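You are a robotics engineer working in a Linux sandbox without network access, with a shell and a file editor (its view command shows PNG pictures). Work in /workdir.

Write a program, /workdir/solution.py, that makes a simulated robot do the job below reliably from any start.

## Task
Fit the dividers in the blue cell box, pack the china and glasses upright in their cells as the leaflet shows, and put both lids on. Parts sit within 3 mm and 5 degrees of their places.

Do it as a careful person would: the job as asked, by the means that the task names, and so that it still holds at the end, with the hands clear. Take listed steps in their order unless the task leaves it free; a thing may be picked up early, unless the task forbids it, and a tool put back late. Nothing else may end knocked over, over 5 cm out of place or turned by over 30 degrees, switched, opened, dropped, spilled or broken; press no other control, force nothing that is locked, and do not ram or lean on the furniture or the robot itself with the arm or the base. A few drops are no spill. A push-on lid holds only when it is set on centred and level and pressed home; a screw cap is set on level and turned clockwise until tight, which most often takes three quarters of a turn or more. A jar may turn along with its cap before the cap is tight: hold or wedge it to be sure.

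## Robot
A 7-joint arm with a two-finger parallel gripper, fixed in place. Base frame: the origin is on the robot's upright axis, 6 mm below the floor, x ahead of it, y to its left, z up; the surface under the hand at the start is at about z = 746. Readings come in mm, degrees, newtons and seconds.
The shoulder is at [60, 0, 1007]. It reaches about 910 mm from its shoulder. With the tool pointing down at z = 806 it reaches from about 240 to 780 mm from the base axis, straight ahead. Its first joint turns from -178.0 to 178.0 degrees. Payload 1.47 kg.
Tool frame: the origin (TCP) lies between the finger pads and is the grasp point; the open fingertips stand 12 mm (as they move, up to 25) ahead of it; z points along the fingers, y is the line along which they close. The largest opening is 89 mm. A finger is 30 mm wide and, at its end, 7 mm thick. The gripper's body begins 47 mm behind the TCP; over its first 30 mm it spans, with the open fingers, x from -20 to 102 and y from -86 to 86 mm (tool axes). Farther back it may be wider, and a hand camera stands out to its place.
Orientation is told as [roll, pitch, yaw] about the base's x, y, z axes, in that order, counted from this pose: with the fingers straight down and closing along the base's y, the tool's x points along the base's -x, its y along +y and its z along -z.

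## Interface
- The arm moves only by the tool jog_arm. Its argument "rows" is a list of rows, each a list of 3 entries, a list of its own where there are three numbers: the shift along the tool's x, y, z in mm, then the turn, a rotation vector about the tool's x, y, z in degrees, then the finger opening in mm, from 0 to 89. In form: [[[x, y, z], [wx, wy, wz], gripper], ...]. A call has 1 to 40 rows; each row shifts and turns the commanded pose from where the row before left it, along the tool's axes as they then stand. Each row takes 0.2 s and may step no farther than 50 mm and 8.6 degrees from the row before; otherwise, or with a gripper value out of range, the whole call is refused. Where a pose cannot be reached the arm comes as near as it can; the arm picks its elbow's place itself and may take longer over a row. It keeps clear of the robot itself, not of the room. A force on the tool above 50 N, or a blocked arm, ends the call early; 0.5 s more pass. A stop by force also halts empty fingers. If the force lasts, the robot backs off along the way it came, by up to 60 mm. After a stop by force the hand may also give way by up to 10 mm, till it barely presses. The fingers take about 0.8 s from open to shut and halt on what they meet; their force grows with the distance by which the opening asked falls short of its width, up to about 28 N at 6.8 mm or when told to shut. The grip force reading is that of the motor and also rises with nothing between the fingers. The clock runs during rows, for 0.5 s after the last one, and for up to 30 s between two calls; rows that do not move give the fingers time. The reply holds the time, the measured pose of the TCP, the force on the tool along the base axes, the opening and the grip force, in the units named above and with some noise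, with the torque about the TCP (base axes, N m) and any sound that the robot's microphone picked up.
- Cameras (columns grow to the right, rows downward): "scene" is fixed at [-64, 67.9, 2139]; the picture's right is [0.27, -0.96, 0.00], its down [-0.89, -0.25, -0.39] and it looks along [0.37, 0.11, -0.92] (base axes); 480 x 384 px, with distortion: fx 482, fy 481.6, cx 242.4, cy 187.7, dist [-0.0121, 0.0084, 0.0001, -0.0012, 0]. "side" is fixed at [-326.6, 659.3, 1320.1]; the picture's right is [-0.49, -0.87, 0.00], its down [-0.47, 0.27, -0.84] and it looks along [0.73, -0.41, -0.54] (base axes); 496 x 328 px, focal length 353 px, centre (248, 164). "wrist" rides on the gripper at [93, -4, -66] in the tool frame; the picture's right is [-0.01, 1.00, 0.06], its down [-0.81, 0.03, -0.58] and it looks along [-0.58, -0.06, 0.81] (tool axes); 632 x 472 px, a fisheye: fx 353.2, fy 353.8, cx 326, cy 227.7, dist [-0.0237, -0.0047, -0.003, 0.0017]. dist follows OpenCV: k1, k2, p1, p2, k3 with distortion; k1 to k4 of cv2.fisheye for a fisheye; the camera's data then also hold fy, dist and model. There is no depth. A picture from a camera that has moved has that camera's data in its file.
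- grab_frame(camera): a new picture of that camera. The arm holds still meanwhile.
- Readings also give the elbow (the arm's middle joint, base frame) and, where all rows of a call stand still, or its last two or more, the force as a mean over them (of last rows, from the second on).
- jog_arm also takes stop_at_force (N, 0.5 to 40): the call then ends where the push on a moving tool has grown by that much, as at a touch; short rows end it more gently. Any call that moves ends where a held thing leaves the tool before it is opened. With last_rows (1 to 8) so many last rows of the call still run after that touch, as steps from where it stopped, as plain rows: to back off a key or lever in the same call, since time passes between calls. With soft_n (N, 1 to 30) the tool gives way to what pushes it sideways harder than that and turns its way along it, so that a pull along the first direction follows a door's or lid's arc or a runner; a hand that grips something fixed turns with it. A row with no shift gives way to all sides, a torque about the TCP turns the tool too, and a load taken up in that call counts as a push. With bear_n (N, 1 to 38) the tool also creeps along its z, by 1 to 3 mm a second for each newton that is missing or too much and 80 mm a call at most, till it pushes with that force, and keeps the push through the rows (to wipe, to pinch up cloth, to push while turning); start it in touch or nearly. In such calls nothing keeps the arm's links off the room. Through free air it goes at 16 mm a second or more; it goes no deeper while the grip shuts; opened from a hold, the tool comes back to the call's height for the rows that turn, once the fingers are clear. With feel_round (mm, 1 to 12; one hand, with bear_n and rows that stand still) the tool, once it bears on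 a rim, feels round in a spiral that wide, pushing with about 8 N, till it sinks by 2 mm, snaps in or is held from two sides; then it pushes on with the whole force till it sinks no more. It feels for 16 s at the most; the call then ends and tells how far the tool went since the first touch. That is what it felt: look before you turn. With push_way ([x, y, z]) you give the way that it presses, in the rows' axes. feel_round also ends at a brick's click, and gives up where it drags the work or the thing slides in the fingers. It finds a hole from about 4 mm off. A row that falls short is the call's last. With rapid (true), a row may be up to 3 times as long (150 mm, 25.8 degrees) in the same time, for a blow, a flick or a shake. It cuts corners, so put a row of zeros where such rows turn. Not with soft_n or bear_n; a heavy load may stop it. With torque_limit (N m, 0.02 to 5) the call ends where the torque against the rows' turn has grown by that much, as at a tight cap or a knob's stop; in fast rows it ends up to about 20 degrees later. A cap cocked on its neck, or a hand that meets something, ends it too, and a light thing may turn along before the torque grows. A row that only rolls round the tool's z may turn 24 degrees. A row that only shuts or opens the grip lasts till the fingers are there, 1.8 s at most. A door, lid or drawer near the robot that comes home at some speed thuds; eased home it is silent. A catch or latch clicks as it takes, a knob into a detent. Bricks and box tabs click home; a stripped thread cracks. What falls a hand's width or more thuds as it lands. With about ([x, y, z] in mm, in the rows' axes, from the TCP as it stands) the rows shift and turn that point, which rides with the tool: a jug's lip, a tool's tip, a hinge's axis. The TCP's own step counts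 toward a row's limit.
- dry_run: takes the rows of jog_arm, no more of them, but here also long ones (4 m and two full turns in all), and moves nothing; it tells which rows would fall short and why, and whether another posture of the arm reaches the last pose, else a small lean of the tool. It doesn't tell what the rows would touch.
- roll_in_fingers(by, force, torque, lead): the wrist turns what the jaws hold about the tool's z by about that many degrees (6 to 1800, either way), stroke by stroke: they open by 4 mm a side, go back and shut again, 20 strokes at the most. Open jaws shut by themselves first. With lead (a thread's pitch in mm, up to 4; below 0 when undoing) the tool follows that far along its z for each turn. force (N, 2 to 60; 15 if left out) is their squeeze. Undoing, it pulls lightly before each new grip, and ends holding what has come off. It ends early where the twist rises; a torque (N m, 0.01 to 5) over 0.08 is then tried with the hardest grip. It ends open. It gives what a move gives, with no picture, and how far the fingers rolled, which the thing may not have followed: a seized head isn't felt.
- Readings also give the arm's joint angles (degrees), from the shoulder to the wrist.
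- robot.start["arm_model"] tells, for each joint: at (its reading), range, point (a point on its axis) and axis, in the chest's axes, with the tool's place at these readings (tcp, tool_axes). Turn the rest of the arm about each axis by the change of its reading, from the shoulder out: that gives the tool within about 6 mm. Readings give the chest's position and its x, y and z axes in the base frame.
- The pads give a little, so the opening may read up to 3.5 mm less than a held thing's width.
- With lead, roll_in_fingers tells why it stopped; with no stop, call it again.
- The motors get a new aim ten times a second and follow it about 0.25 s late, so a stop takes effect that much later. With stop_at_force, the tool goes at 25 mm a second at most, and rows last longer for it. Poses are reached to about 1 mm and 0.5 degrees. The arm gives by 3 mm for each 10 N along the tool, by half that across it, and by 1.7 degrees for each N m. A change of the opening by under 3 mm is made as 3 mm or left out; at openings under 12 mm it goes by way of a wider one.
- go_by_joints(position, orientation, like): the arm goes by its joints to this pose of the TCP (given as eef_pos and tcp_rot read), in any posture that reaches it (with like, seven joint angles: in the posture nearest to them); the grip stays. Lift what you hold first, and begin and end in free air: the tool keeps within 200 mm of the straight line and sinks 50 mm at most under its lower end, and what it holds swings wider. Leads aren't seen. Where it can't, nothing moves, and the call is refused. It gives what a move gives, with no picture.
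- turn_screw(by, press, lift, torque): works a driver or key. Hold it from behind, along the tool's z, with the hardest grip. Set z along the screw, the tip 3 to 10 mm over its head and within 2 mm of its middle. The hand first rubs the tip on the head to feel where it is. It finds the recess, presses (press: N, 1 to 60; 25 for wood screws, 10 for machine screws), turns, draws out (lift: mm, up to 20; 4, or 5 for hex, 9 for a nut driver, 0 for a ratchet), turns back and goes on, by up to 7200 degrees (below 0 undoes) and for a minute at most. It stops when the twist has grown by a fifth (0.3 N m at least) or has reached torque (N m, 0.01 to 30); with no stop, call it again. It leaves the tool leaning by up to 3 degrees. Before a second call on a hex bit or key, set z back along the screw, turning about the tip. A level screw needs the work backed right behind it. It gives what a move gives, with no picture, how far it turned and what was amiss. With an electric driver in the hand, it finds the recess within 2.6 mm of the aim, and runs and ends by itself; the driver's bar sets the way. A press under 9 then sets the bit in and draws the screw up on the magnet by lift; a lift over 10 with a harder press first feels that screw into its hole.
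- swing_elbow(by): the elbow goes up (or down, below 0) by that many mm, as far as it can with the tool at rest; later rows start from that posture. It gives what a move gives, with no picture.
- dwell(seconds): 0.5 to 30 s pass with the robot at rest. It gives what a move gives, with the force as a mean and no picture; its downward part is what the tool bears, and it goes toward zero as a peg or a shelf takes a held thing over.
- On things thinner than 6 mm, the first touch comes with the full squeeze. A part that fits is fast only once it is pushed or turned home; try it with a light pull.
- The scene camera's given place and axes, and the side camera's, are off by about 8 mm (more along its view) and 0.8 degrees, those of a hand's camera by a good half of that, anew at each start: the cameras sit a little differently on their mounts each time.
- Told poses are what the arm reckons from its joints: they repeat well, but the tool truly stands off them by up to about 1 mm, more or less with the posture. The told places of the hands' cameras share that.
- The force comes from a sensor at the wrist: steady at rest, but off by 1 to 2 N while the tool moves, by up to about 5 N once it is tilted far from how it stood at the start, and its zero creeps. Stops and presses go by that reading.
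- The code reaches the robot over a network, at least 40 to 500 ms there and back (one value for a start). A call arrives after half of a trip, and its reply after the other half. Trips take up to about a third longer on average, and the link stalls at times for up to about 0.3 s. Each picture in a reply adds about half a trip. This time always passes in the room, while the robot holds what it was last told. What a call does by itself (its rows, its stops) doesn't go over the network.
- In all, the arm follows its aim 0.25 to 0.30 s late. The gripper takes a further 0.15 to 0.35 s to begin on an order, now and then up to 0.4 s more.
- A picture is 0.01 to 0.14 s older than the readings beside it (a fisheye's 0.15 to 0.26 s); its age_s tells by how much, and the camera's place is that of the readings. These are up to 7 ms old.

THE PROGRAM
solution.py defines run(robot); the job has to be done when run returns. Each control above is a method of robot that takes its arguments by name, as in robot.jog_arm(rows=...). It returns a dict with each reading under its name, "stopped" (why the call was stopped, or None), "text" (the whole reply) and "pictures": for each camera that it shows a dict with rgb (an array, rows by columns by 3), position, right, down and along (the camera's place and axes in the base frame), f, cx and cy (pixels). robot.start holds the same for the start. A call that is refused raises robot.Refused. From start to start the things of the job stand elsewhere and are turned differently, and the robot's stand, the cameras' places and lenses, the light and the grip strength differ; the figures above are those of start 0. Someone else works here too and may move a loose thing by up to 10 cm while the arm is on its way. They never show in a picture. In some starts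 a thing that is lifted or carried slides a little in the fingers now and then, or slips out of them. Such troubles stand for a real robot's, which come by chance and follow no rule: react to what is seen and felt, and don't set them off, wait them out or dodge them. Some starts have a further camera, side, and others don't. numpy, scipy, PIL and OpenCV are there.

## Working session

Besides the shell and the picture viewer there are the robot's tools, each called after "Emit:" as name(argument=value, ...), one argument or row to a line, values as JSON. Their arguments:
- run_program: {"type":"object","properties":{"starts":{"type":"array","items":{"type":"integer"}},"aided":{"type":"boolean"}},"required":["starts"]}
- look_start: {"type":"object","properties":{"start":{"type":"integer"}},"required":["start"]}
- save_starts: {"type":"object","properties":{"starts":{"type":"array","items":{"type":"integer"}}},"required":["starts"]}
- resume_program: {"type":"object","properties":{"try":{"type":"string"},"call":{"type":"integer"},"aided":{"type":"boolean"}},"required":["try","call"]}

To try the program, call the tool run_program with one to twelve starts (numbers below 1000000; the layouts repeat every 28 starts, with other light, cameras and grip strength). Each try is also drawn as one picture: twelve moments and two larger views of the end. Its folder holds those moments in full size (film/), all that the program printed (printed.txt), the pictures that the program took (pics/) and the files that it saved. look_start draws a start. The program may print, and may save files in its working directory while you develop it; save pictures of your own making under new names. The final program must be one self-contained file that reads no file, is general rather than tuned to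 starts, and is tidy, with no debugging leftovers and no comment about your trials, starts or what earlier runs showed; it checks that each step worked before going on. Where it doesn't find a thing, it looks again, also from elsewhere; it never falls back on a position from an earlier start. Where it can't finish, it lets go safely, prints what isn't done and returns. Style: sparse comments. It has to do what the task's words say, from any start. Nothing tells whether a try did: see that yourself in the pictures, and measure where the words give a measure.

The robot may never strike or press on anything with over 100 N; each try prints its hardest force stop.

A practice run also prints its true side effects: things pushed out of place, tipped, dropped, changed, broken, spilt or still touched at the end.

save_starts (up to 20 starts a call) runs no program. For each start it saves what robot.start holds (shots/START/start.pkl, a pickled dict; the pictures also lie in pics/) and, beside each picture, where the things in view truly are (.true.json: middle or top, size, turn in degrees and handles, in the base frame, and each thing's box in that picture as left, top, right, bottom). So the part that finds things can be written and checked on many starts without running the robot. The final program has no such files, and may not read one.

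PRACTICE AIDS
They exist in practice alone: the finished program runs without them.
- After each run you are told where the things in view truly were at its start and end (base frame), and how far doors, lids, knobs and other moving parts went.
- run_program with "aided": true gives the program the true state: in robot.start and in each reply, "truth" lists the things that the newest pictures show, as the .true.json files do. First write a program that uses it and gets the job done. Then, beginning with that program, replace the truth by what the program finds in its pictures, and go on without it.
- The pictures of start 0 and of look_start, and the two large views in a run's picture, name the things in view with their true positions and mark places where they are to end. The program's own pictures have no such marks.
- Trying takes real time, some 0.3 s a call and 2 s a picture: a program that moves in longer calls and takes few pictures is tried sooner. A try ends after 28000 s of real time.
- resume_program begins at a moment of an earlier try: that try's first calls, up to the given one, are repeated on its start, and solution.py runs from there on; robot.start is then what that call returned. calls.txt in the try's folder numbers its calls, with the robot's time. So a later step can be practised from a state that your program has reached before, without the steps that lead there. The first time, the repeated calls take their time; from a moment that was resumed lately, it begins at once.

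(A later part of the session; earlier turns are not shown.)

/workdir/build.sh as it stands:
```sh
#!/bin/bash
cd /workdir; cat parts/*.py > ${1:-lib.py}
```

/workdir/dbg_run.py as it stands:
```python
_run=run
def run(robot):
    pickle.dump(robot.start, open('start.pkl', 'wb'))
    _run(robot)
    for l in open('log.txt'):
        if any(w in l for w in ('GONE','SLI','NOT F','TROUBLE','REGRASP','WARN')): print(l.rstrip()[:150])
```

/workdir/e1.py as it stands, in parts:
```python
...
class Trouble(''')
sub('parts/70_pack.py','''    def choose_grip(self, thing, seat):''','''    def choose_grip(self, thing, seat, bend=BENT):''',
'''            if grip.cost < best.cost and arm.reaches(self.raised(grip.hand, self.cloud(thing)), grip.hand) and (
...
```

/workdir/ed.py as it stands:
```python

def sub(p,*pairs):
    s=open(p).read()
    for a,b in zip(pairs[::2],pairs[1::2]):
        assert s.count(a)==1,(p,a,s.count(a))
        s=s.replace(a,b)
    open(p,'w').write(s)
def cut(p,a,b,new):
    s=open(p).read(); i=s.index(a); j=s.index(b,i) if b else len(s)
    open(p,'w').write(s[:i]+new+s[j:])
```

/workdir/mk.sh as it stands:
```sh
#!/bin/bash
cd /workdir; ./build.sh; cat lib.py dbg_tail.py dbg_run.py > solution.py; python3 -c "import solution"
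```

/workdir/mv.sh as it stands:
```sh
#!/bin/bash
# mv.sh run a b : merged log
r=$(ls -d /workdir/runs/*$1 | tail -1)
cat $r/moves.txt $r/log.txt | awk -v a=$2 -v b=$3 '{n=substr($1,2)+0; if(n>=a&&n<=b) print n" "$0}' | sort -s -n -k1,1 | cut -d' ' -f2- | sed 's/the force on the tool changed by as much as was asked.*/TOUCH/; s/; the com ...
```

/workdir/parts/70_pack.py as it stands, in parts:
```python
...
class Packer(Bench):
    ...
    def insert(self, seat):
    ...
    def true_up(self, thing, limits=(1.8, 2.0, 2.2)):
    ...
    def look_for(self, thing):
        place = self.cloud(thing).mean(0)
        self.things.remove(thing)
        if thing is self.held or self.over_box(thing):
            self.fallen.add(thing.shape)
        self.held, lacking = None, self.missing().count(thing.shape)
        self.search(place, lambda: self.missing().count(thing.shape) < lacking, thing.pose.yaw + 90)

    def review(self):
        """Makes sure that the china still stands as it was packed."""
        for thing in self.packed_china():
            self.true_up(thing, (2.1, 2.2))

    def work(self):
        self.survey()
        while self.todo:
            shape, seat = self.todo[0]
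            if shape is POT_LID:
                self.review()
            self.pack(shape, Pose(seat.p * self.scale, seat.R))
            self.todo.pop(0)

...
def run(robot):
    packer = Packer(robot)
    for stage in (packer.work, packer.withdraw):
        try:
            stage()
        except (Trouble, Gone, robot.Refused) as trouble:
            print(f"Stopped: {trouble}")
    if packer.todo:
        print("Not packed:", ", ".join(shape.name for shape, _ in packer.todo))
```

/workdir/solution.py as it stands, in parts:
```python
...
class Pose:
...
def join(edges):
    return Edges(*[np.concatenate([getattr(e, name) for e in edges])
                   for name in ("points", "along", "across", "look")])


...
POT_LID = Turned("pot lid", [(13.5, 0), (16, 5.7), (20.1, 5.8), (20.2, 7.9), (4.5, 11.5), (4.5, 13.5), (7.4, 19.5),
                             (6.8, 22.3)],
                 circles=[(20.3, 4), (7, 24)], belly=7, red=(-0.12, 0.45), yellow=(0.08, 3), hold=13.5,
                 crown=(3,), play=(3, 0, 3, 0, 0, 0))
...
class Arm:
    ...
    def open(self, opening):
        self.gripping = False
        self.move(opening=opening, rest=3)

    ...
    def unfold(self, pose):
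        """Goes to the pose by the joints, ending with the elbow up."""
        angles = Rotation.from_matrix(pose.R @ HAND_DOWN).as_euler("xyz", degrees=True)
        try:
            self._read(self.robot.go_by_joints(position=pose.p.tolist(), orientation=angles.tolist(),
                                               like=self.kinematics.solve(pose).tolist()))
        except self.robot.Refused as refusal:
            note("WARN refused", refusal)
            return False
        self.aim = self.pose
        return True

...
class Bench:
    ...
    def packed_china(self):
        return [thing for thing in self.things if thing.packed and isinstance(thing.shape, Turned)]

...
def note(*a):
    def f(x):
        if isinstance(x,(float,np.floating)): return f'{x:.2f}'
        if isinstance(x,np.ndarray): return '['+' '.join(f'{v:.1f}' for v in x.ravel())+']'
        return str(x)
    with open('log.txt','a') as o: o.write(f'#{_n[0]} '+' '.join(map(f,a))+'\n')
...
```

```bash
cd /workdir && cp -r parts parts_028 && python3 - <<'E'
from ed import *
sub('parts/70_pack.py','''        for thing in self.packed_china():
            self.true_up(thing, (2.1, 2.2))
''','''        for thing in self.packed_china():
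            try:
                self.true_up(thing, (2.1, 2.2))
            except Gone:
                self.todo.insert(0, (thing.shape, Pose(thing.seat.p / self.scale, thing.seat.R)))
                self.look_for(thing)
''','''            shape, seat = self.todo[0]
            if shape is POT_LID:
                self.review()
''','''            if self.todo[0][0] is POT_LID:
                self.review()
            shape, seat = self.todo[0]
''','''        except (Trouble, Gone, robot.Refused) as trouble:
            print(f"Stopped: {trouble}")
''','''        except Exception as trouble:
            print("Stopped:", str(trouble) or trouble.__doc__)
''')
E
cat > final.py <<'E'
import glob,re,ast
s=''.join(open(f).read() for f in sorted(glob.glob('/workdir/parts/*.py')))
s=re.sub(r'(?m)^ *(if [^\n]*: )?note\(.*\)\n','',s).replace(' as refusal:',':').rstrip()+'\n'
assert 'note(' not in s
t=ast.parse(s)
for i,l in enumerate(s.splitlines(),1):
    if len(l)>120: print('long',i,len(l))
    if l!=l.rstrip(): print('trailing',i)
names=[n.id for n in ast.walk(t) if isinstance(n,ast.Name) and isinstance(n.ctx,ast.Load)]+[n.attr for n in ast.walk(t) if isinstance(n,ast.Attribute) and isinstance(n.ctx,ast.Load)]
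for n in ast.walk(t):
    if isinstance(n,(ast.FunctionDef,ast.ClassDef)) and n.name not in names and not n.name.startswith('__'): print('unused def',n.name)
    if isinstance(n,ast.Attribute) and isinstance(n.ctx,ast.Store) and n.attr not in names: print('unused attr',n.attr)
    if isinstance(n,ast.alias) and (n.asname or n.name) not in names: print('unused import',n.name)
    if isinstance(n,ast.FunctionDef):
        ld={m.id for m in ast.walk(n) if isinstance(m,ast.Name) and isinstance(m.ctx,ast.Load)}
        for m in ast.walk(n):
            if isinstance(m,ast.Name) and isinstance(m.ctx,ast.Store) and m.id not in ld and m.id!='_': print('unused local',n.name,m.id)
        for a in n.args.args:
            if a.arg not in ld and a.arg!='self': print('unused arg',n.name,a.arg)
for n in t.body:
    if isinstance(n,ast.Assign):
        for m in ast.walk(n):
            if isinstance(m,ast.Name) and isinstance(m.ctx,ast.Store) and m.id not in names: print('unused global',m.id)
open('/workdir/solution.py','w').write(s)
print(len(s.splitlines()),'lines')
E
python3 final.py && python3 -c "import solution" && grep -n "#\|print(\|open(" solution.py | cut -c1-150
```

```text
unused def run
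unused arg grips azimuth
unused arg grips azimuth
unused arg edges eye
unused arg edges eye
1827 lines
18:# ---------------------------------------------------------------- geometry
108:# ---------------------------------------------------------------- the hand
177:# ---------------------------------------------------------------- pictures
247:# ---------------------------------------------------------------- fitting outlines
372:# ---------------------------------------------------------------- the kit, in mm at scale 1
583:        # At the end of the arm's reach only the pads' far corners get past the axis.
671:# ---------------------------------------------------------------- finding things
954:# ---------------------------------------------------------------- the arm
1088:    def open(self, opening):
1144:# ---------------------------------------------------------------- the bench
1471:# ---------------------------------------------------------------- packing
1548:            arm.open(max(opening, arm.gap + 7))
1618:    def footprint(self):
1641:            arm.settle(target.shifted(lift), self.footprint(), step=5, stop_at_force=6)
1643:                arm.settle(target.shifted(UP * 3), self.footprint(), step=4, stop_at_force=3)
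1665:        arm.open(self.release_gap(thing))
1740:            arm.settle((goal @ hold.inverse()).shifted(UP * 2), self.footprint(), step=2, stop_at_force=8)
1753:            print(f"The {thing.shape.name} may be more than 3 mm off its place.")
1760:            # Dividers and the box lid may have dropped home; the look that follows tells.
1825:            print("Stopped:", str(trouble) or trouble.__doc__)
1827:        print("Not packed:", ", ".join(shape.name for shape, _ in packer.todo))
```

Emit:
run_program(
  starts=[136,137,138,139,140,141,142,143,144,145,146,147],
)

```text
start 136: the program ran to its end; ended at 1161 s after 673 calls; force stops 0; side effects: none; picture: runs/029_start136/film.png
truly, at the start (base frame, mm): long divider middle [689.0, 16.0, 769.0], turned 147.0 degrees; long divider middle [659.0, -30.0, 769.0], turned 147.0 degrees; short divider middle [674.0, -7.0, 769.0], turned 147.0 degrees; short divider middle [644.0, -53.0, 769.0], turned 147.0 degrees; short divider middle [629.0, -77.0, 769.0], turned 147.0 degrees; cordial glass middle [364.0, 656.0, 780.0], turned -3.0 degrees; cordial glass middle [602.0, 442.0, 780.0], turned -76.0 degrees; cordial glass middle [234.0, 476.0, 780.0], turned -45.0 degrees; cordial glass middle [275.0, 734.0, 780.0], turned 160.0 degrees; egg cup middle [384.0, 479.0, 773.0], turned -48.0 degrees; egg cup middle [400.0, 546.0, 773.0], turned 51.0 degrees; egg cup middle [477.0, 467.0, 773.0], turned -81.0 degrees; egg cup middle [64.0, 516.0, 773.0], turned -119.0 degrees; salt shaker middle [431.0, 125.0, 778.0], turned -152.0 degrees; pepper shaker middle [289.0, 556.0, 778.0], turned -120.0 degrees; posy vase middle [347.0, 207.0, 781.0], turned -180.0 degrees
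truly, at the end (base frame, mm): long divider middle [575.0, 302.0, 768.0], turned 145.0 degrees; long divider middle [541.0, 254.0, 768.0], turned 145.0 degrees; short divider middle [558.0, 278.0, 768.0], turned -125.0 degrees; short divider middle [606.0, 243.0, 768.0], turned -125.0 degrees; short divider middle [509.0, 312.0, 768.0], turned -125.0 degrees; cordial glass middle [570.0, 344.0, 786.0], turned -63.0 degrees; cordial glass middle [618.0, 310.0, 786.0], turned -119.0 degrees; cordial glass middle [521.0, 379.0, 786.0], turned -74.0 degrees; cordial glass middle [666.0, 275.0, 786.0], turned 86.0 degrees; egg cup middle [534.0, 296.0, 778.0], turned -3.0 degrees; egg cup middle [582.0, 261.0, 778.0], turned -83.0 degrees; egg cup middle [486.0, 331.0, 778.0], turned -81.0 degrees; egg cup middle [632.0, 227.0, 778.0], turned -103.0 degrees; salt shaker middle [452.0, 281.0, 783.0], turned -137.0 degrees; pepper shaker middle [500.0, 248.0, 783.0], turned -164.0 degrees; posy vase middle [549.0, 212.0, 786.0], turned 166.0 degrees

start 137: the program ran to its end; ended at 1212 s after 679 calls; force stops 0; side effects: none; picture: runs/029_start137/film.png
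truly, at the start (base frame, mm): long divider middle [672.0, 192.0, 775.0], turned 137.0 degrees; long divider middle [638.0, 154.0, 775.0], turned 137.0 degrees; short divider middle [655.0, 173.0, 775.0], turned 137.0 degrees; short divider middle [620.0, 135.0, 775.0], turned 137.0 degrees; short divider middle [603.0, 117.0, 775.0], turned 137.0 degrees; cordial glass middle [298.0, 363.0, 785.0], turned 111.0 degrees; cordial glass middle [418.0, 225.0, 785.0], turned -69.0 degrees; cordial glass middle [345.0, 499.0, 785.0], turned -54.0 degrees; cordial glass middle [274.0, 552.0, 785.0], turned 140.0 degrees; egg cup middle [341.0, 654.0, 779.0], turned 28.0 degrees; egg cup middle [22.0, 585.0, 779.0], turned 20.0 degrees; egg cup middle [424.0, 590.0, 779.0], turned -120.0 degrees; egg cup middle [253.0, 462.0, 779.0], turned 121.0 degrees; salt shaker middle [271.0, 654.0, 783.0], turned -90.0 degrees; pepper shaker middle [227.0, 583.0, 783.0], turned -122.0 degrees; posy vase middle [132.0, 633.0, 786.0], turned 61.0 degrees
truly, at the end (base frame, mm): long divider middle [503.0, 402.0, 774.0], turned -43.0 degrees; long divider middle [465.0, 361.0, 774.0], turned 137.0 degrees; short divider middle [484.0, 382.0, 774.0], turned -133.0 degrees; short divider middle [444.0, 419.0, 774.0], turned 47.0 degrees; short divider middle [524.0, 344.0, 774.0], turned -133.0 degrees; cordial glass middle [502.0, 442.0, 790.0], turned 157.0 degrees; cordial glass middle [462.0, 479.0, 790.0], turned -56.0 degrees; cordial glass middle [543.0, 403.0, 790.0], turned -128.0 degrees; cordial glass middle [582.0, 366.0, 790.0], turned 32.0 degrees; egg cup middle [546.0, 325.0, 783.0], turned -46.0 degrees; egg cup middle [505.0, 364.0, 783.0], turned 21.0 degrees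; egg cup middle [465.0, 401.0, 783.0], turned -179.0 degrees; egg cup middle [425.0, 439.0, 783.0], turned 108.0 degrees; salt shaker middle [386.0, 399.0, 788.0], turned -104.0 degrees; pepper shaker middle [427.0, 361.0, 788.0], turned -150.0 degrees; posy vase middle [467.0, 323.0, 791.0], turned 17.0 degrees

start 138: the program ran to its end; ended at 1140 s after 691 calls; force stops 0; side effects: none; picture: runs/029_start138/film.png
truly, at the start (base frame, mm): long divider middle [309.0, -701.0, 769.0], turned 70.0 degrees; long divider middle [263.0, -684.0, 769.0], turned 70.0 degrees; short divider middle [286.0, -692.0, 769.0], turned 70.0 degrees; short divider middle [239.0, -676.0, 769.0], turned 70.0 degrees; short divider middle [216.0, -667.0, 769.0], turned 70.0 degrees; cordial glass middle [584.0, -70.0, 779.0], turned 117.0 degrees; cordial glass middle [634.0, -110.0, 779.0], turned 116.0 degrees; cordial glass middle [558.0, -587.0, 779.0], turned -104.0 degrees; cordial glass middle [726.0, -122.0, 779.0], turned -163.0 degrees; egg cup middle [623.0, -247.0, 772.0], turned 20.0 degrees; egg cup middle [511.0, 87.0, 772.0], turned 58.0 degrees; egg cup middle [581.0, -353.0, 772.0], turned -62.0 degrees; egg cup middle [517.0, -3.0, 772.0], turned -84.0 degrees; salt shaker middle [444.0, -74.0, 777.0], turned 144.0 degrees; pepper shaker middle [491.0, -136.0, 777.0], turned 15.0 degrees; posy vase middle [555.0, -215.0, 779.0], turned -154.0 degrees
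truly, at the end (base frame, mm): long divider middle [401.0, -451.0, 768.0], turned 50.0 degrees; long divider middle [360.0, -416.0, 768.0], turned 50.0 degrees; short divider middle [380.0, -433.0, 768.0], turned 140.0 degrees; short divider middle [415.0, -392.0, 768.0], turned 140.0 degrees; short divider middle [346.0, -474.0, 768.0], turned 140.0 degrees; cordial glass middle [405.0, -489.0, 784.0], turned 34.0 degrees; cordial glass middle [439.0, -447.0, 784.0], turned -16.0 degrees; cordial glass middle [370.0, -530.0, 784.0], turned -162.0 degrees; cordial glass middle [474.0, -408.0, 784.0], turned 170.0 degrees; egg cup middle [328.0, -495.0, 777.0], turned -127.0 degrees; egg cup middle [363.0, -454.0, 777.0], turned -44.0 degrees; egg cup middle [398.0, -413.0, 777.0], turned 62.0 degrees; egg cup middle [432.0, -372.0, 777.0], turned -126.0 degrees; salt shaker middle [391.0, -337.0, 781.0], turned 117.0 degrees; pepper shaker middle [355.0, -378.0, 781.0], turned -27.0 degrees; posy vase middle [322.0, -418.0, 784.0], turned 164.0 degrees

start 139: the program ran to its end; ended at 1365 s after 684 calls; force stops 0; side effects: none; picture: runs/029_start139/film.png
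truly, at the start (base frame, mm): long divider middle [617.0, 125.0, 777.0], turned 144.0 degrees; long divider middle [585.0, 81.0, 777.0], turned 144.0 degrees; short divider middle [601.0, 103.0, 777.0], turned 144.0 degrees; short divider middle [569.0, 60.0, 777.0], turned 144.0 degrees; short divider middle [554.0, 38.0, 777.0], turned 144.0 degrees; cordial glass middle [558.0, 464.0, 788.0], turned -173.0 degrees; cordial glass middle [223.0, 463.0, 788.0], turned 81.0 degrees; cordial glass middle [404.0, 685.0, 788.0], turned -86.0 degrees; cordial glass middle [345.0, 238.0, 788.0], turned -59.0 degrees; egg cup middle [437.0, 588.0, 780.0], turned 52.0 degrees; egg cup middle [264.0, 522.0, 780.0], turned 47.0 degrees; egg cup middle [-66.0, 552.0, 780.0], turned -127.0 degrees; egg cup middle [13.0, 654.0, 780.0], turned 144.0 degrees; salt shaker middle [270.0, 315.0, 785.0], turned -52.0 degrees; pepper shaker middle [256.0, 642.0, 785.0], turned 130.0 degrees; posy vase middle [124.0, 471.0, 788.0], turned -24.0 degrees
truly, at the end (base frame, mm): long divider middle [477.0, 363.0, 776.0], turned -60.0 degrees; long divider middle [427.0, 335.0, 776.0], turned -60.0 degrees; short divider middle [452.0, 349.0, 776.0], turned -150.0 degrees; short divider middle [424.0, 399.0, 776.0], turned -150.0 degrees; short divider middle [481.0, 299.0, 776.0], turned -150.0 degrees; cordial glass middle [516.0, 352.0, 793.0], turned -125.0 degrees; cordial glass middle [488.0, 403.0, 793.0], turned 96.0 degrees; cordial glass middle [545.0, 303.0, 793.0], turned -177.0 degrees; cordial glass middle [460.0, 453.0, 793.0], turned -56.0 degrees; egg cup middle [494.0, 273.0, 785.0], turned -27.0 degrees; egg cup middle [439.0, 374.0, 785.0], turned 136.0 degrees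; egg cup middle [466.0, 324.0, 785.0], turned -67.0 degrees; egg cup middle [410.0, 425.0, 785.0], turned 83.0 degrees; salt shaker middle [360.0, 396.0, 791.0], turned -52.0 degrees; pepper shaker middle [389.0, 346.0, 791.0], turned 102.0 degrees; posy vase middle [417.0, 296.0, 793.0], turned -71.0 degrees

start 140: the program ran to its end; ended at 1241 s after 666 calls; force stops 0; side effects: none; picture: runs/029_start140/film.png
truly, at the start (base frame, mm): long divider middle [715.0, 5.0, 767.0], turned 147.0 degrees; long divider middle [676.0, -48.0, 773.0], turned 150.0 degrees; short divider middle [688.0, -26.0, 773.0], turned 150.0 degrees; short divider middle [664.0, -69.0, 773.0], turned 150.0 degrees; short divider middle [651.0, -91.0, 773.0], turned 150.0 degrees; cordial glass middle [65.0, 391.0, 783.0], turned 171.0 degrees; cordial glass middle [412.0, 535.0, 783.0], turned 15.0 degrees; cordial glass middle [465.0, 450.0, 783.0], turned -88.0 degrees; cordial glass middle [119.0, 371.0, 783.0], turned 140.0 degrees; egg cup middle [275.0, 514.0, 776.0], turned 153.0 degrees; egg cup middle [369.0, 157.0, 776.0], turned 105.0 degrees; egg cup middle [222.0, 436.0, 776.0], turned -40.0 degrees; egg cup middle [306.0, 651.0, 776.0], turned 26.0 degrees; salt shaker middle [66.0, 524.0, 781.0], turned -124.0 degrees; pepper shaker middle [357.0, 371.0, 781.0], turned -38.0 degrees; posy vase middle [256.0, 254.0, 784.0], turned -122.0 degrees
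truly, at the end (base frame, mm): long divider middle [496.0, 280.0, 772.0], turned 156.0 degrees; long divider middle [474.0, 230.0, 772.0], turned 156.0 degrees; short divider middle [484.0, 255.0, 772.0], turned -114.0 degrees; short divider middle [533.0, 233.0, 772.0], turned -114.0 degrees; short divider middle [435.0, 277.0, 772.0], turned -114.0 degrees; cordial glass middle [531.0, 293.0, 788.0], turned 60.0 degrees; cordial glass middle [433.0, 338.0, 788.0], turned -6.0 degrees; cordial glass middle [483.0, 316.0, 788.0], turned -124.0 degrees; cordial glass middle [582.0, 272.0, 788.0], turned 75.0 degrees; egg cup middle [510.0, 244.0, 781.0], turned 102.0 degrees; egg cup middle [412.0, 288.0, 781.0], turned 144.0 degrees; egg cup middle [560.0, 223.0, 781.0], turned -92.0 degrees; egg cup middle [460.0, 266.0, 781.0], turned -24.0 degrees; salt shaker middle [389.0, 239.0, 786.0], turned -175.0 degrees; pepper shaker middle [439.0, 217.0, 786.0], turned -59.0 degrees; posy vase middle [488.0, 194.0, 788.0], turned -142.0 degrees

start 141: the program ran to its end; ended at 1203 s after 656 calls; force stops 0; side effects: none; picture: runs/029_start141/film.png
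truly, at the start (base frame, mm): long divider middle [624.0, 155.0, 760.0], turned 154.0 degrees; long divider middle [602.0, 109.0, 760.0], turned 154.0 degrees; short divider middle [613.0, 132.0, 760.0], turned 154.0 degrees; short divider middle [591.0, 86.0, 760.0], turned 154.0 degrees; short divider middle [580.0, 64.0, 760.0], turned 154.0 degrees; cordial glass middle [-40.0, 478.0, 770.0], turned -102.0 degrees; cordial glass middle [194.0, 573.0, 770.0], turned -117.0 degrees; cordial glass middle [553.0, 415.0, 770.0], turned -40.0 degrees; cordial glass middle [216.0, 308.0, 770.0], turned 33.0 degrees; egg cup middle [332.0, 587.0, 763.0], turned 31.0 degrees; egg cup middle [-18.0, 660.0, 763.0], turned -15.0 degrees; egg cup middle [431.0, 480.0, 763.0], turned 58.0 degrees; egg cup middle [262.0, 434.0, 763.0], turned 166.0 degrees; salt shaker middle [85.0, 462.0, 768.0], turned -123.0 degrees; pepper shaker middle [145.0, 675.0, 768.0], turned 169.0 degrees; posy vase middle [124.0, 366.0, 770.0], turned 13.0 degrees
truly, at the end (base frame, mm): long divider middle [444.0, 355.0, 759.0], turned 150.0 degrees; long divider middle [417.0, 308.0, 759.0], turned 150.0 degrees; short divider middle [430.0, 331.0, 759.0], turned -120.0 degrees; short divider middle [478.0, 304.0, 759.0], turned -120.0 degrees; short divider middle [384.0, 358.0, 759.0], turned -120.0 degrees; cordial glass middle [435.0, 392.0, 775.0], turned 158.0 degrees; cordial glass middle [482.0, 365.0, 775.0], turned 172.0 degrees; cordial glass middle [528.0, 338.0, 775.0], turned -79.0 degrees; cordial glass middle [388.0, 420.0, 775.0], turned 24.0 degrees; egg cup middle [360.0, 372.0, 768.0], turned 22.0 degrees; egg cup middle [501.0, 291.0, 768.0], turned -101.0 degrees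; egg cup middle [407.0, 345.0, 768.0], turned 18.0 degrees; egg cup middle [455.0, 318.0, 768.0], turned 112.0 degrees; salt shaker middle [333.0, 326.0, 773.0], turned -163.0 degrees; pepper shaker middle [380.0, 297.0, 773.0], turned 113.0 degrees; posy vase middle [426.0, 271.0, 775.0], turned -13.0 degrees

start 142: the program ran to its end; ended at 1200 s after 676 calls; force stops 0; side effects: none; picture: runs/029_start142/film.png
truly, at the start (base frame, mm): long divider middle [745.0, 113.0, 763.0], turned 152.0 degrees; long divider middle [720.0, 67.0, 763.0], turned 152.0 degrees; short divider middle [733.0, 90.0, 763.0], turned 152.0 degrees; short divider middle [708.0, 44.0, 763.0], turned 152.0 degrees; short divider middle [696.0, 21.0, 763.0], turned 152.0 degrees; cordial glass middle [473.0, 161.0, 774.0], turned -109.0 degrees; cordial glass middle [85.0, 569.0, 774.0], turned 81.0 degrees; cordial glass middle [322.0, 602.0, 774.0], turned -19.0 degrees; cordial glass middle [344.0, 494.0, 774.0], turned 92.0 degrees; egg cup middle [593.0, 494.0, 767.0], turned -50.0 degrees; egg cup middle [149.0, 379.0, 767.0], turned 41.0 degrees; egg cup middle [359.0, 405.0, 767.0], turned 11.0 degrees; egg cup middle [134.0, 631.0, 767.0], turned -19.0 degrees; salt shaker middle [315.0, 284.0, 772.0], turned -19.0 degrees; pepper shaker middle [394.0, 572.0, 772.0], turned -168.0 degrees; posy vase middle [177.0, 571.0, 775.0], turned -171.0 degrees
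truly, at the end (base frame, mm): long divider middle [544.0, 365.0, 762.0], turned 149.0 degrees; long divider middle [516.0, 317.0, 762.0], turned 149.0 degrees; short divider middle [530.0, 341.0, 762.0], turned -121.0 degrees; short divider middle [578.0, 312.0, 762.0], turned -121.0 degrees; short divider middle [482.0, 370.0, 762.0], turned -121.0 degrees; cordial glass middle [535.0, 404.0, 779.0], turned -123.0 degrees; cordial glass middle [486.0, 434.0, 779.0], turned 37.0 degrees; cordial glass middle [584.0, 375.0, 779.0], turned -77.0 degrees; cordial glass middle [632.0, 346.0, 779.0], turned 34.0 degrees; egg cup middle [603.0, 299.0, 772.0], turned 12.0 degrees; egg cup middle [506.0, 356.0, 772.0], turned 73.0 degrees; egg cup middle [459.0, 385.0, 772.0], turned 13.0 degrees; egg cup middle [555.0, 327.0, 772.0], turned -92.0 degrees; salt shaker middle [429.0, 336.0, 777.0], turned -33.0 degrees; pepper shaker middle [477.0, 308.0, 777.0], turned 164.0 degrees; posy vase middle [525.0, 279.0, 780.0], turned 147.0 degrees

start 143: the program ran to its end; ended at 1372 s after 712 calls; force stops 0; side effects: none; picture: runs/029_start143/film.png
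truly, at the start (base frame, mm): long divider middle [690.0, -51.0, 762.0], turned 135.0 degrees; long divider middle [654.0, -86.0, 762.0], turned -45.0 degrees; short divider middle [672.0, -68.0, 762.0], turned 135.0 degrees; short divider middle [636.0, -103.0, 762.0], turned 135.0 degrees; short divider middle [619.0, -121.0, 762.0], turned 135.0 degrees; cordial glass middle [318.0, 355.0, 772.0], turned 123.0 degrees; cordial glass middle [83.0, 440.0, 772.0], turned -79.0 degrees; cordial glass middle [474.0, 50.0, 772.0], turned -173.0 degrees; cordial glass middle [211.0, 410.0, 772.0], turned -93.0 degrees; egg cup middle [423.0, 356.0, 766.0], turned 140.0 degrees; egg cup middle [653.0, 344.0, 766.0], turned 159.0 degrees; egg cup middle [345.0, 564.0, 766.0], turned 133.0 degrees; egg cup middle [450.0, 415.0, 766.0], turned -152.0 degrees; salt shaker middle [354.0, 266.0, 770.0], turned -39.0 degrees; pepper shaker middle [360.0, 484.0, 770.0], turned -174.0 degrees; posy vase middle [228.0, 271.0, 773.0], turned 5.0 degrees
truly, at the end (base frame, mm): long divider middle [585.0, 250.0, 761.0], turned 166.0 degrees; long divider middle [572.0, 197.0, 761.0], turned 166.0 degrees; short divider middle [578.0, 224.0, 761.0], turned -104.0 degrees; short divider middle [526.0, 236.0, 761.0], turned -104.0 degrees; short divider middle [630.0, 210.0, 761.0], turned -104.0 degrees; cordial glass middle [515.0, 296.0, 777.0], turned 104.0 degrees; cordial glass middle [566.0, 283.0, 777.0], turned -143.0 degrees; cordial glass middle [618.0, 270.0, 777.0], turned -158.0 degrees; cordial glass middle [671.0, 256.0, 777.0], turned -138.0 degrees; egg cup middle [605.0, 217.0, 770.0], turned 120.0 degrees; egg cup middle [500.0, 245.0, 770.0], turned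 -160.0 degrees; egg cup middle [657.0, 204.0, 770.0], turned 98.0 degrees; egg cup middle [553.0, 230.0, 770.0], turned -172.0 degrees; salt shaker middle [487.0, 191.0, 775.0], turned -43.0 degrees; pepper shaker middle [540.0, 178.0, 775.0], turned 167.0 degrees; posy vase middle [592.0, 165.0, 778.0], turned -15.0 degrees

start 144: the program ran to its end; ended at 1106 s after 673 calls; force stops 0; side effects: none; picture: runs/029_start144/film.png
truly, at the start (base frame, mm): long divider middle [681.0, 106.0, 759.0], turned 149.0 degrees; long divider middle [655.0, 64.0, 759.0], turned 149.0 degrees; short divider middle [668.0, 85.0, 759.0], turned 149.0 degrees; short divider middle [642.0, 43.0, 759.0], turned 149.0 degrees; short divider middle [632.0, -1.0, 753.0], turned 155.0 degrees; cordial glass middle [154.0, 559.0, 769.0], turned -172.0 degrees; cordial glass middle [30.0, 422.0, 769.0], turned -115.0 degrees; cordial glass middle [350.0, 220.0, 769.0], turned 95.0 degrees; cordial glass middle [255.0, 250.0, 769.0], turned -9.0 degrees; egg cup middle [-29.0, 537.0, 762.0], turned 38.0 degrees; egg cup middle [304.0, 551.0, 762.0], turned -129.0 degrees; egg cup middle [230.0, 503.0, 762.0], turned 121.0 degrees; egg cup middle [176.0, 441.0, 762.0], turned -44.0 degrees; salt shaker middle [271.0, 670.0, 767.0], turned 89.0 degrees; pepper shaker middle [81.0, 470.0, 767.0], turned -34.0 degrees; posy vase middle [275.0, 460.0, 769.0], turned -146.0 degrees
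truly, at the end (base frame, mm): long divider middle [479.0, 329.0, 758.0], turned 135.0 degrees; long divider middle [442.0, 291.0, 758.0], turned 135.0 degrees; short divider middle [460.0, 310.0, 758.0], turned -135.0 degrees; short divider middle [498.0, 273.0, 758.0], turned -135.0 degrees; short divider middle [422.0, 348.0, 758.0], turned -135.0 degrees; cordial glass middle [518.0, 328.0, 774.0], turned 92.0 degrees; cordial glass middle [443.0, 404.0, 774.0], turned -166.0 degrees; cordial glass middle [557.0, 291.0, 774.0], turned 44.0 degrees; cordial glass middle [481.0, 367.0, 774.0], turned -82.0 degrees; egg cup middle [518.0, 253.0, 767.0], turned -149.0 degrees; egg cup middle [480.0, 291.0, 767.0], turned 164.0 degrees; egg cup middle [442.0, 328.0, 767.0], turned -30.0 degrees; egg cup middle [404.0, 367.0, 767.0], turned -80.0 degrees; salt shaker middle [367.0, 329.0, 771.0], turned 67.0 degrees; pepper shaker middle [405.0, 290.0, 771.0], turned -99.0 degrees; posy vase middle [443.0, 253.0, 774.0], turned -166.0 degrees

start 145: the program ran to its end; ended at 955 s after 479 calls; force stops 0; side effects: china short on the floor; picture: runs/029_start145/film.png
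truly, at the start (base frame, mm): long divider middle [552.0, 151.0, 759.0], turned 138.0 degrees; long divider middle [518.0, 114.0, 759.0], turned 138.0 degrees; short divider middle [535.0, 132.0, 759.0], turned 138.0 degrees; short divider middle [502.0, 95.0, 759.0], turned 138.0 degrees; short divider middle [459.0, 69.0, 753.0], turned 126.0 degrees; cordial glass middle [181.0, 448.0, 769.0], turned -58.0 degrees; cordial glass middle [113.0, 512.0, 769.0], turned 163.0 degrees; cordial glass middle [70.0, 634.0, 769.0], turned 20.0 degrees; cordial glass middle [160.0, 383.0, 769.0], turned 157.0 degrees; egg cup middle [269.0, 552.0, 763.0], turned 8.0 degrees; egg cup middle [32.0, 760.0, 763.0], turned 93.0 degrees; egg cup middle [301.0, 267.0, 763.0], turned -116.0 degrees; egg cup middle [303.0, 602.0, 763.0], turned -53.0 degrees; salt shaker middle [-84.0, 617.0, 767.0], turned -17.0 degrees; pepper shaker middle [-21.0, 533.0, 767.0], turned 38.0 degrees; posy vase middle [217.0, 710.0, 770.0], turned -104.0 degrees
truly, at the end (base frame, mm): long divider middle [405.0, 417.0, 758.0], turned -51.0 degrees; long divider middle [364.0, 383.0, 758.0], turned -51.0 degrees; short divider middle [384.0, 400.0, 758.0], turned -141.0 degrees; short divider middle [350.0, 441.0, 758.0], turned -141.0 degrees; short divider middle [453.0, 30.0, -6.0], turned -97.0 degrees; cordial glass middle [181.0, 448.0, 769.0], turned -58.0 degrees; cordial glass middle [113.0, 512.0, 769.0], turned 163.0 degrees; cordial glass middle [70.0, 634.0, 769.0], turned 20.0 degrees; cordial glass middle [160.0, 383.0, 769.0], turned 157.0 degrees; egg cup middle [269.0, 552.0, 763.0], turned 8.0 degrees; egg cup middle [32.0, 760.0, 763.0], turned 93.0 degrees; egg cup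 middle [301.0, 267.0, 763.0], turned -116.0 degrees; egg cup middle [303.0, 602.0, 763.0], turned -53.0 degrees; salt shaker middle [-84.0, 617.0, 767.0], turned -17.0 degrees; pepper shaker middle [-21.0, 533.0, 767.0], turned 38.0 degrees; posy vase middle [217.0, 710.0, 770.0], turned -104.0 degrees
Stopped: no short divider was found
Not packed: short divider, glass, glass, glass, glass, egg cup, egg cup, egg cup, egg cup, salt shaker, pepper shaker, vase, pot, pot lid, box lid

start 146: the program ran to its end; ended at 333 s after 164 calls; force stops 0; side effects: none; picture: runs/029_start146/film.png
truly, at the start (base frame, mm): long divider middle [713.0, -117.0, 770.0], turned 121.0 degrees; long divider middle [669.0, -143.0, 770.0], turned 121.0 degrees; short divider middle [691.0, -130.0, 770.0], turned 121.0 degrees; short divider middle [646.0, -157.0, 770.0], turned 121.0 degrees; short divider middle [624.0, -170.0, 770.0], turned 121.0 degrees; cordial glass middle [378.0, 274.0, 781.0], turned 28.0 degrees; cordial glass middle [389.0, 582.0, 781.0], turned -107.0 degrees; cordial glass middle [442.0, 537.0, 781.0], turned 35.0 degrees; cordial glass middle [760.0, 302.0, 781.0], turned -155.0 degrees; egg cup middle [216.0, 569.0, 774.0], turned -168.0 degrees; egg cup middle [519.0, 450.0, 774.0], turned -118.0 degrees; egg cup middle [396.0, 440.0, 774.0], turned 141.0 degrees; egg cup middle [315.0, 485.0, 774.0], turned 88.0 degrees; salt shaker middle [416.0, 325.0, 779.0], turned -117.0 degrees; pepper shaker middle [655.0, 401.0, 779.0], turned -68.0 degrees; posy vase middle [521.0, 347.0, 781.0], turned -72.0 degrees
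truly, at the end (base frame, mm): long divider middle [652.0, 208.0, 769.0], turned 114.0 degrees; long divider middle [601.0, 185.0, 769.0], turned -66.0 degrees; short divider middle [626.0, 197.0, 769.0], turned -156.0 degrees; short divider middle [652.0, -154.0, 770.0], turned 121.0 degrees; short divider middle [630.0, -167.0, 770.0], turned 121.0 degrees; cordial glass middle [378.0, 274.0, 781.0], turned 28.0 degrees; cordial glass middle [389.0, 582.0, 781.0], turned -107.0 degrees; cordial glass middle [442.0, 537.0, 781.0], turned 35.0 degrees; cordial glass middle [760.0, 302.0, 781.0], turned -155.0 degrees; egg cup middle [216.0, 569.0, 774.0], turned -168.0 degrees; egg cup middle [519.0, 450.0, 774.0], turned -118.0 degrees; egg cup middle [396.0, 440.0, 774.0], turned 141.0 degrees; egg cup middle [315.0, 485.0, 774.0], turned 88.0 degrees; salt shaker middle [416.0, 325.0, 779.0], turned -117.0 degrees; pepper shaker middle [655.0, 401.0, 779.0], turned -68.0 degrees; posy vase middle [521.0, 347.0, 781.0], turned -72.0 degrees
Stopped: the short divider cannot be gripped where it is
Not packed: short divider, short divider, glass, glass, glass, glass, egg cup, egg cup, egg cup, egg cup, salt shaker, pepper shaker, vase, pot, pot lid, box lid

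start 147: the program ran to its end; ended at 1345 s after 673 calls; force stops 0; side effects: none; picture: runs/029_start147/film.png
truly, at the start (base frame, mm): long divider middle [652.0, -91.0, 775.0], turned 130.0 degrees; long divider middle [612.0, -124.0, 775.0], turned 130.0 degrees; short divider middle [632.0, -107.0, 775.0], turned 130.0 degrees; short divider middle [592.0, -140.0, 775.0], turned 130.0 degrees; short divider middle [573.0, -157.0, 775.0], turned 130.0 degrees; cordial glass middle [313.0, 436.0, 786.0], turned -144.0 degrees; cordial glass middle [236.0, 281.0, 786.0], turned -50.0 degrees; cordial glass middle [478.0, 523.0, 786.0], turned 65.0 degrees; cordial glass middle [636.0, 301.0, 786.0], turned -141.0 degrees; egg cup middle [271.0, 329.0, 779.0], turned 29.0 degrees; egg cup middle [210.0, 541.0, 779.0], turned -106.0 degrees; egg cup middle [435.0, 323.0, 779.0], turned -39.0 degrees; egg cup middle [492.0, 402.0, 779.0], turned -66.0 degrees; salt shaker middle [418.0, 622.0, 784.0], turned 67.0 degrees; pepper shaker middle [184.0, 418.0, 784.0], turned -127.0 degrees; posy vase middle [306.0, 636.0, 786.0], turned 123.0 degrees
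truly, at the end (base frame, mm): long divider middle [553.0, 190.0, 774.0], turned 178.0 degrees; long divider middle [551.0, 134.0, 774.0], turned -2.0 degrees; short divider middle [552.0, 162.0, 774.0], turned -92.0 degrees; short divider middle [607.0, 160.0, 774.0], turned -92.0 degrees; short divider middle [496.0, 164.0, 774.0], turned -92.0 degrees; cordial glass middle [638.0, 216.0, 791.0], turned 176.0 degrees; cordial glass middle [470.0, 221.0, 791.0], turned -83.0 degrees; cordial glass middle [526.0, 219.0, 791.0], turned 32.0 degrees; cordial glass middle [582.0, 217.0, 791.0], turned -144.0 degrees; egg cup middle [581.0, 162.0, 784.0], turned 12.0 degrees; egg cup middle [637.0, 160.0, 784.0], turned -139.0 degrees; egg cup middle [469.0, 165.0, 784.0], turned 3.0 degrees; egg cup middle [525.0, 163.0, 784.0], turned -69.0 degrees; salt shaker middle [466.0, 109.0, 789.0], turned 64.0 degrees; pepper shaker middle [523.0, 107.0, 789.0], turned -145.0 degrees; posy vase middle [580.0, 105.0, 791.0], turned 106.0 degrees
```

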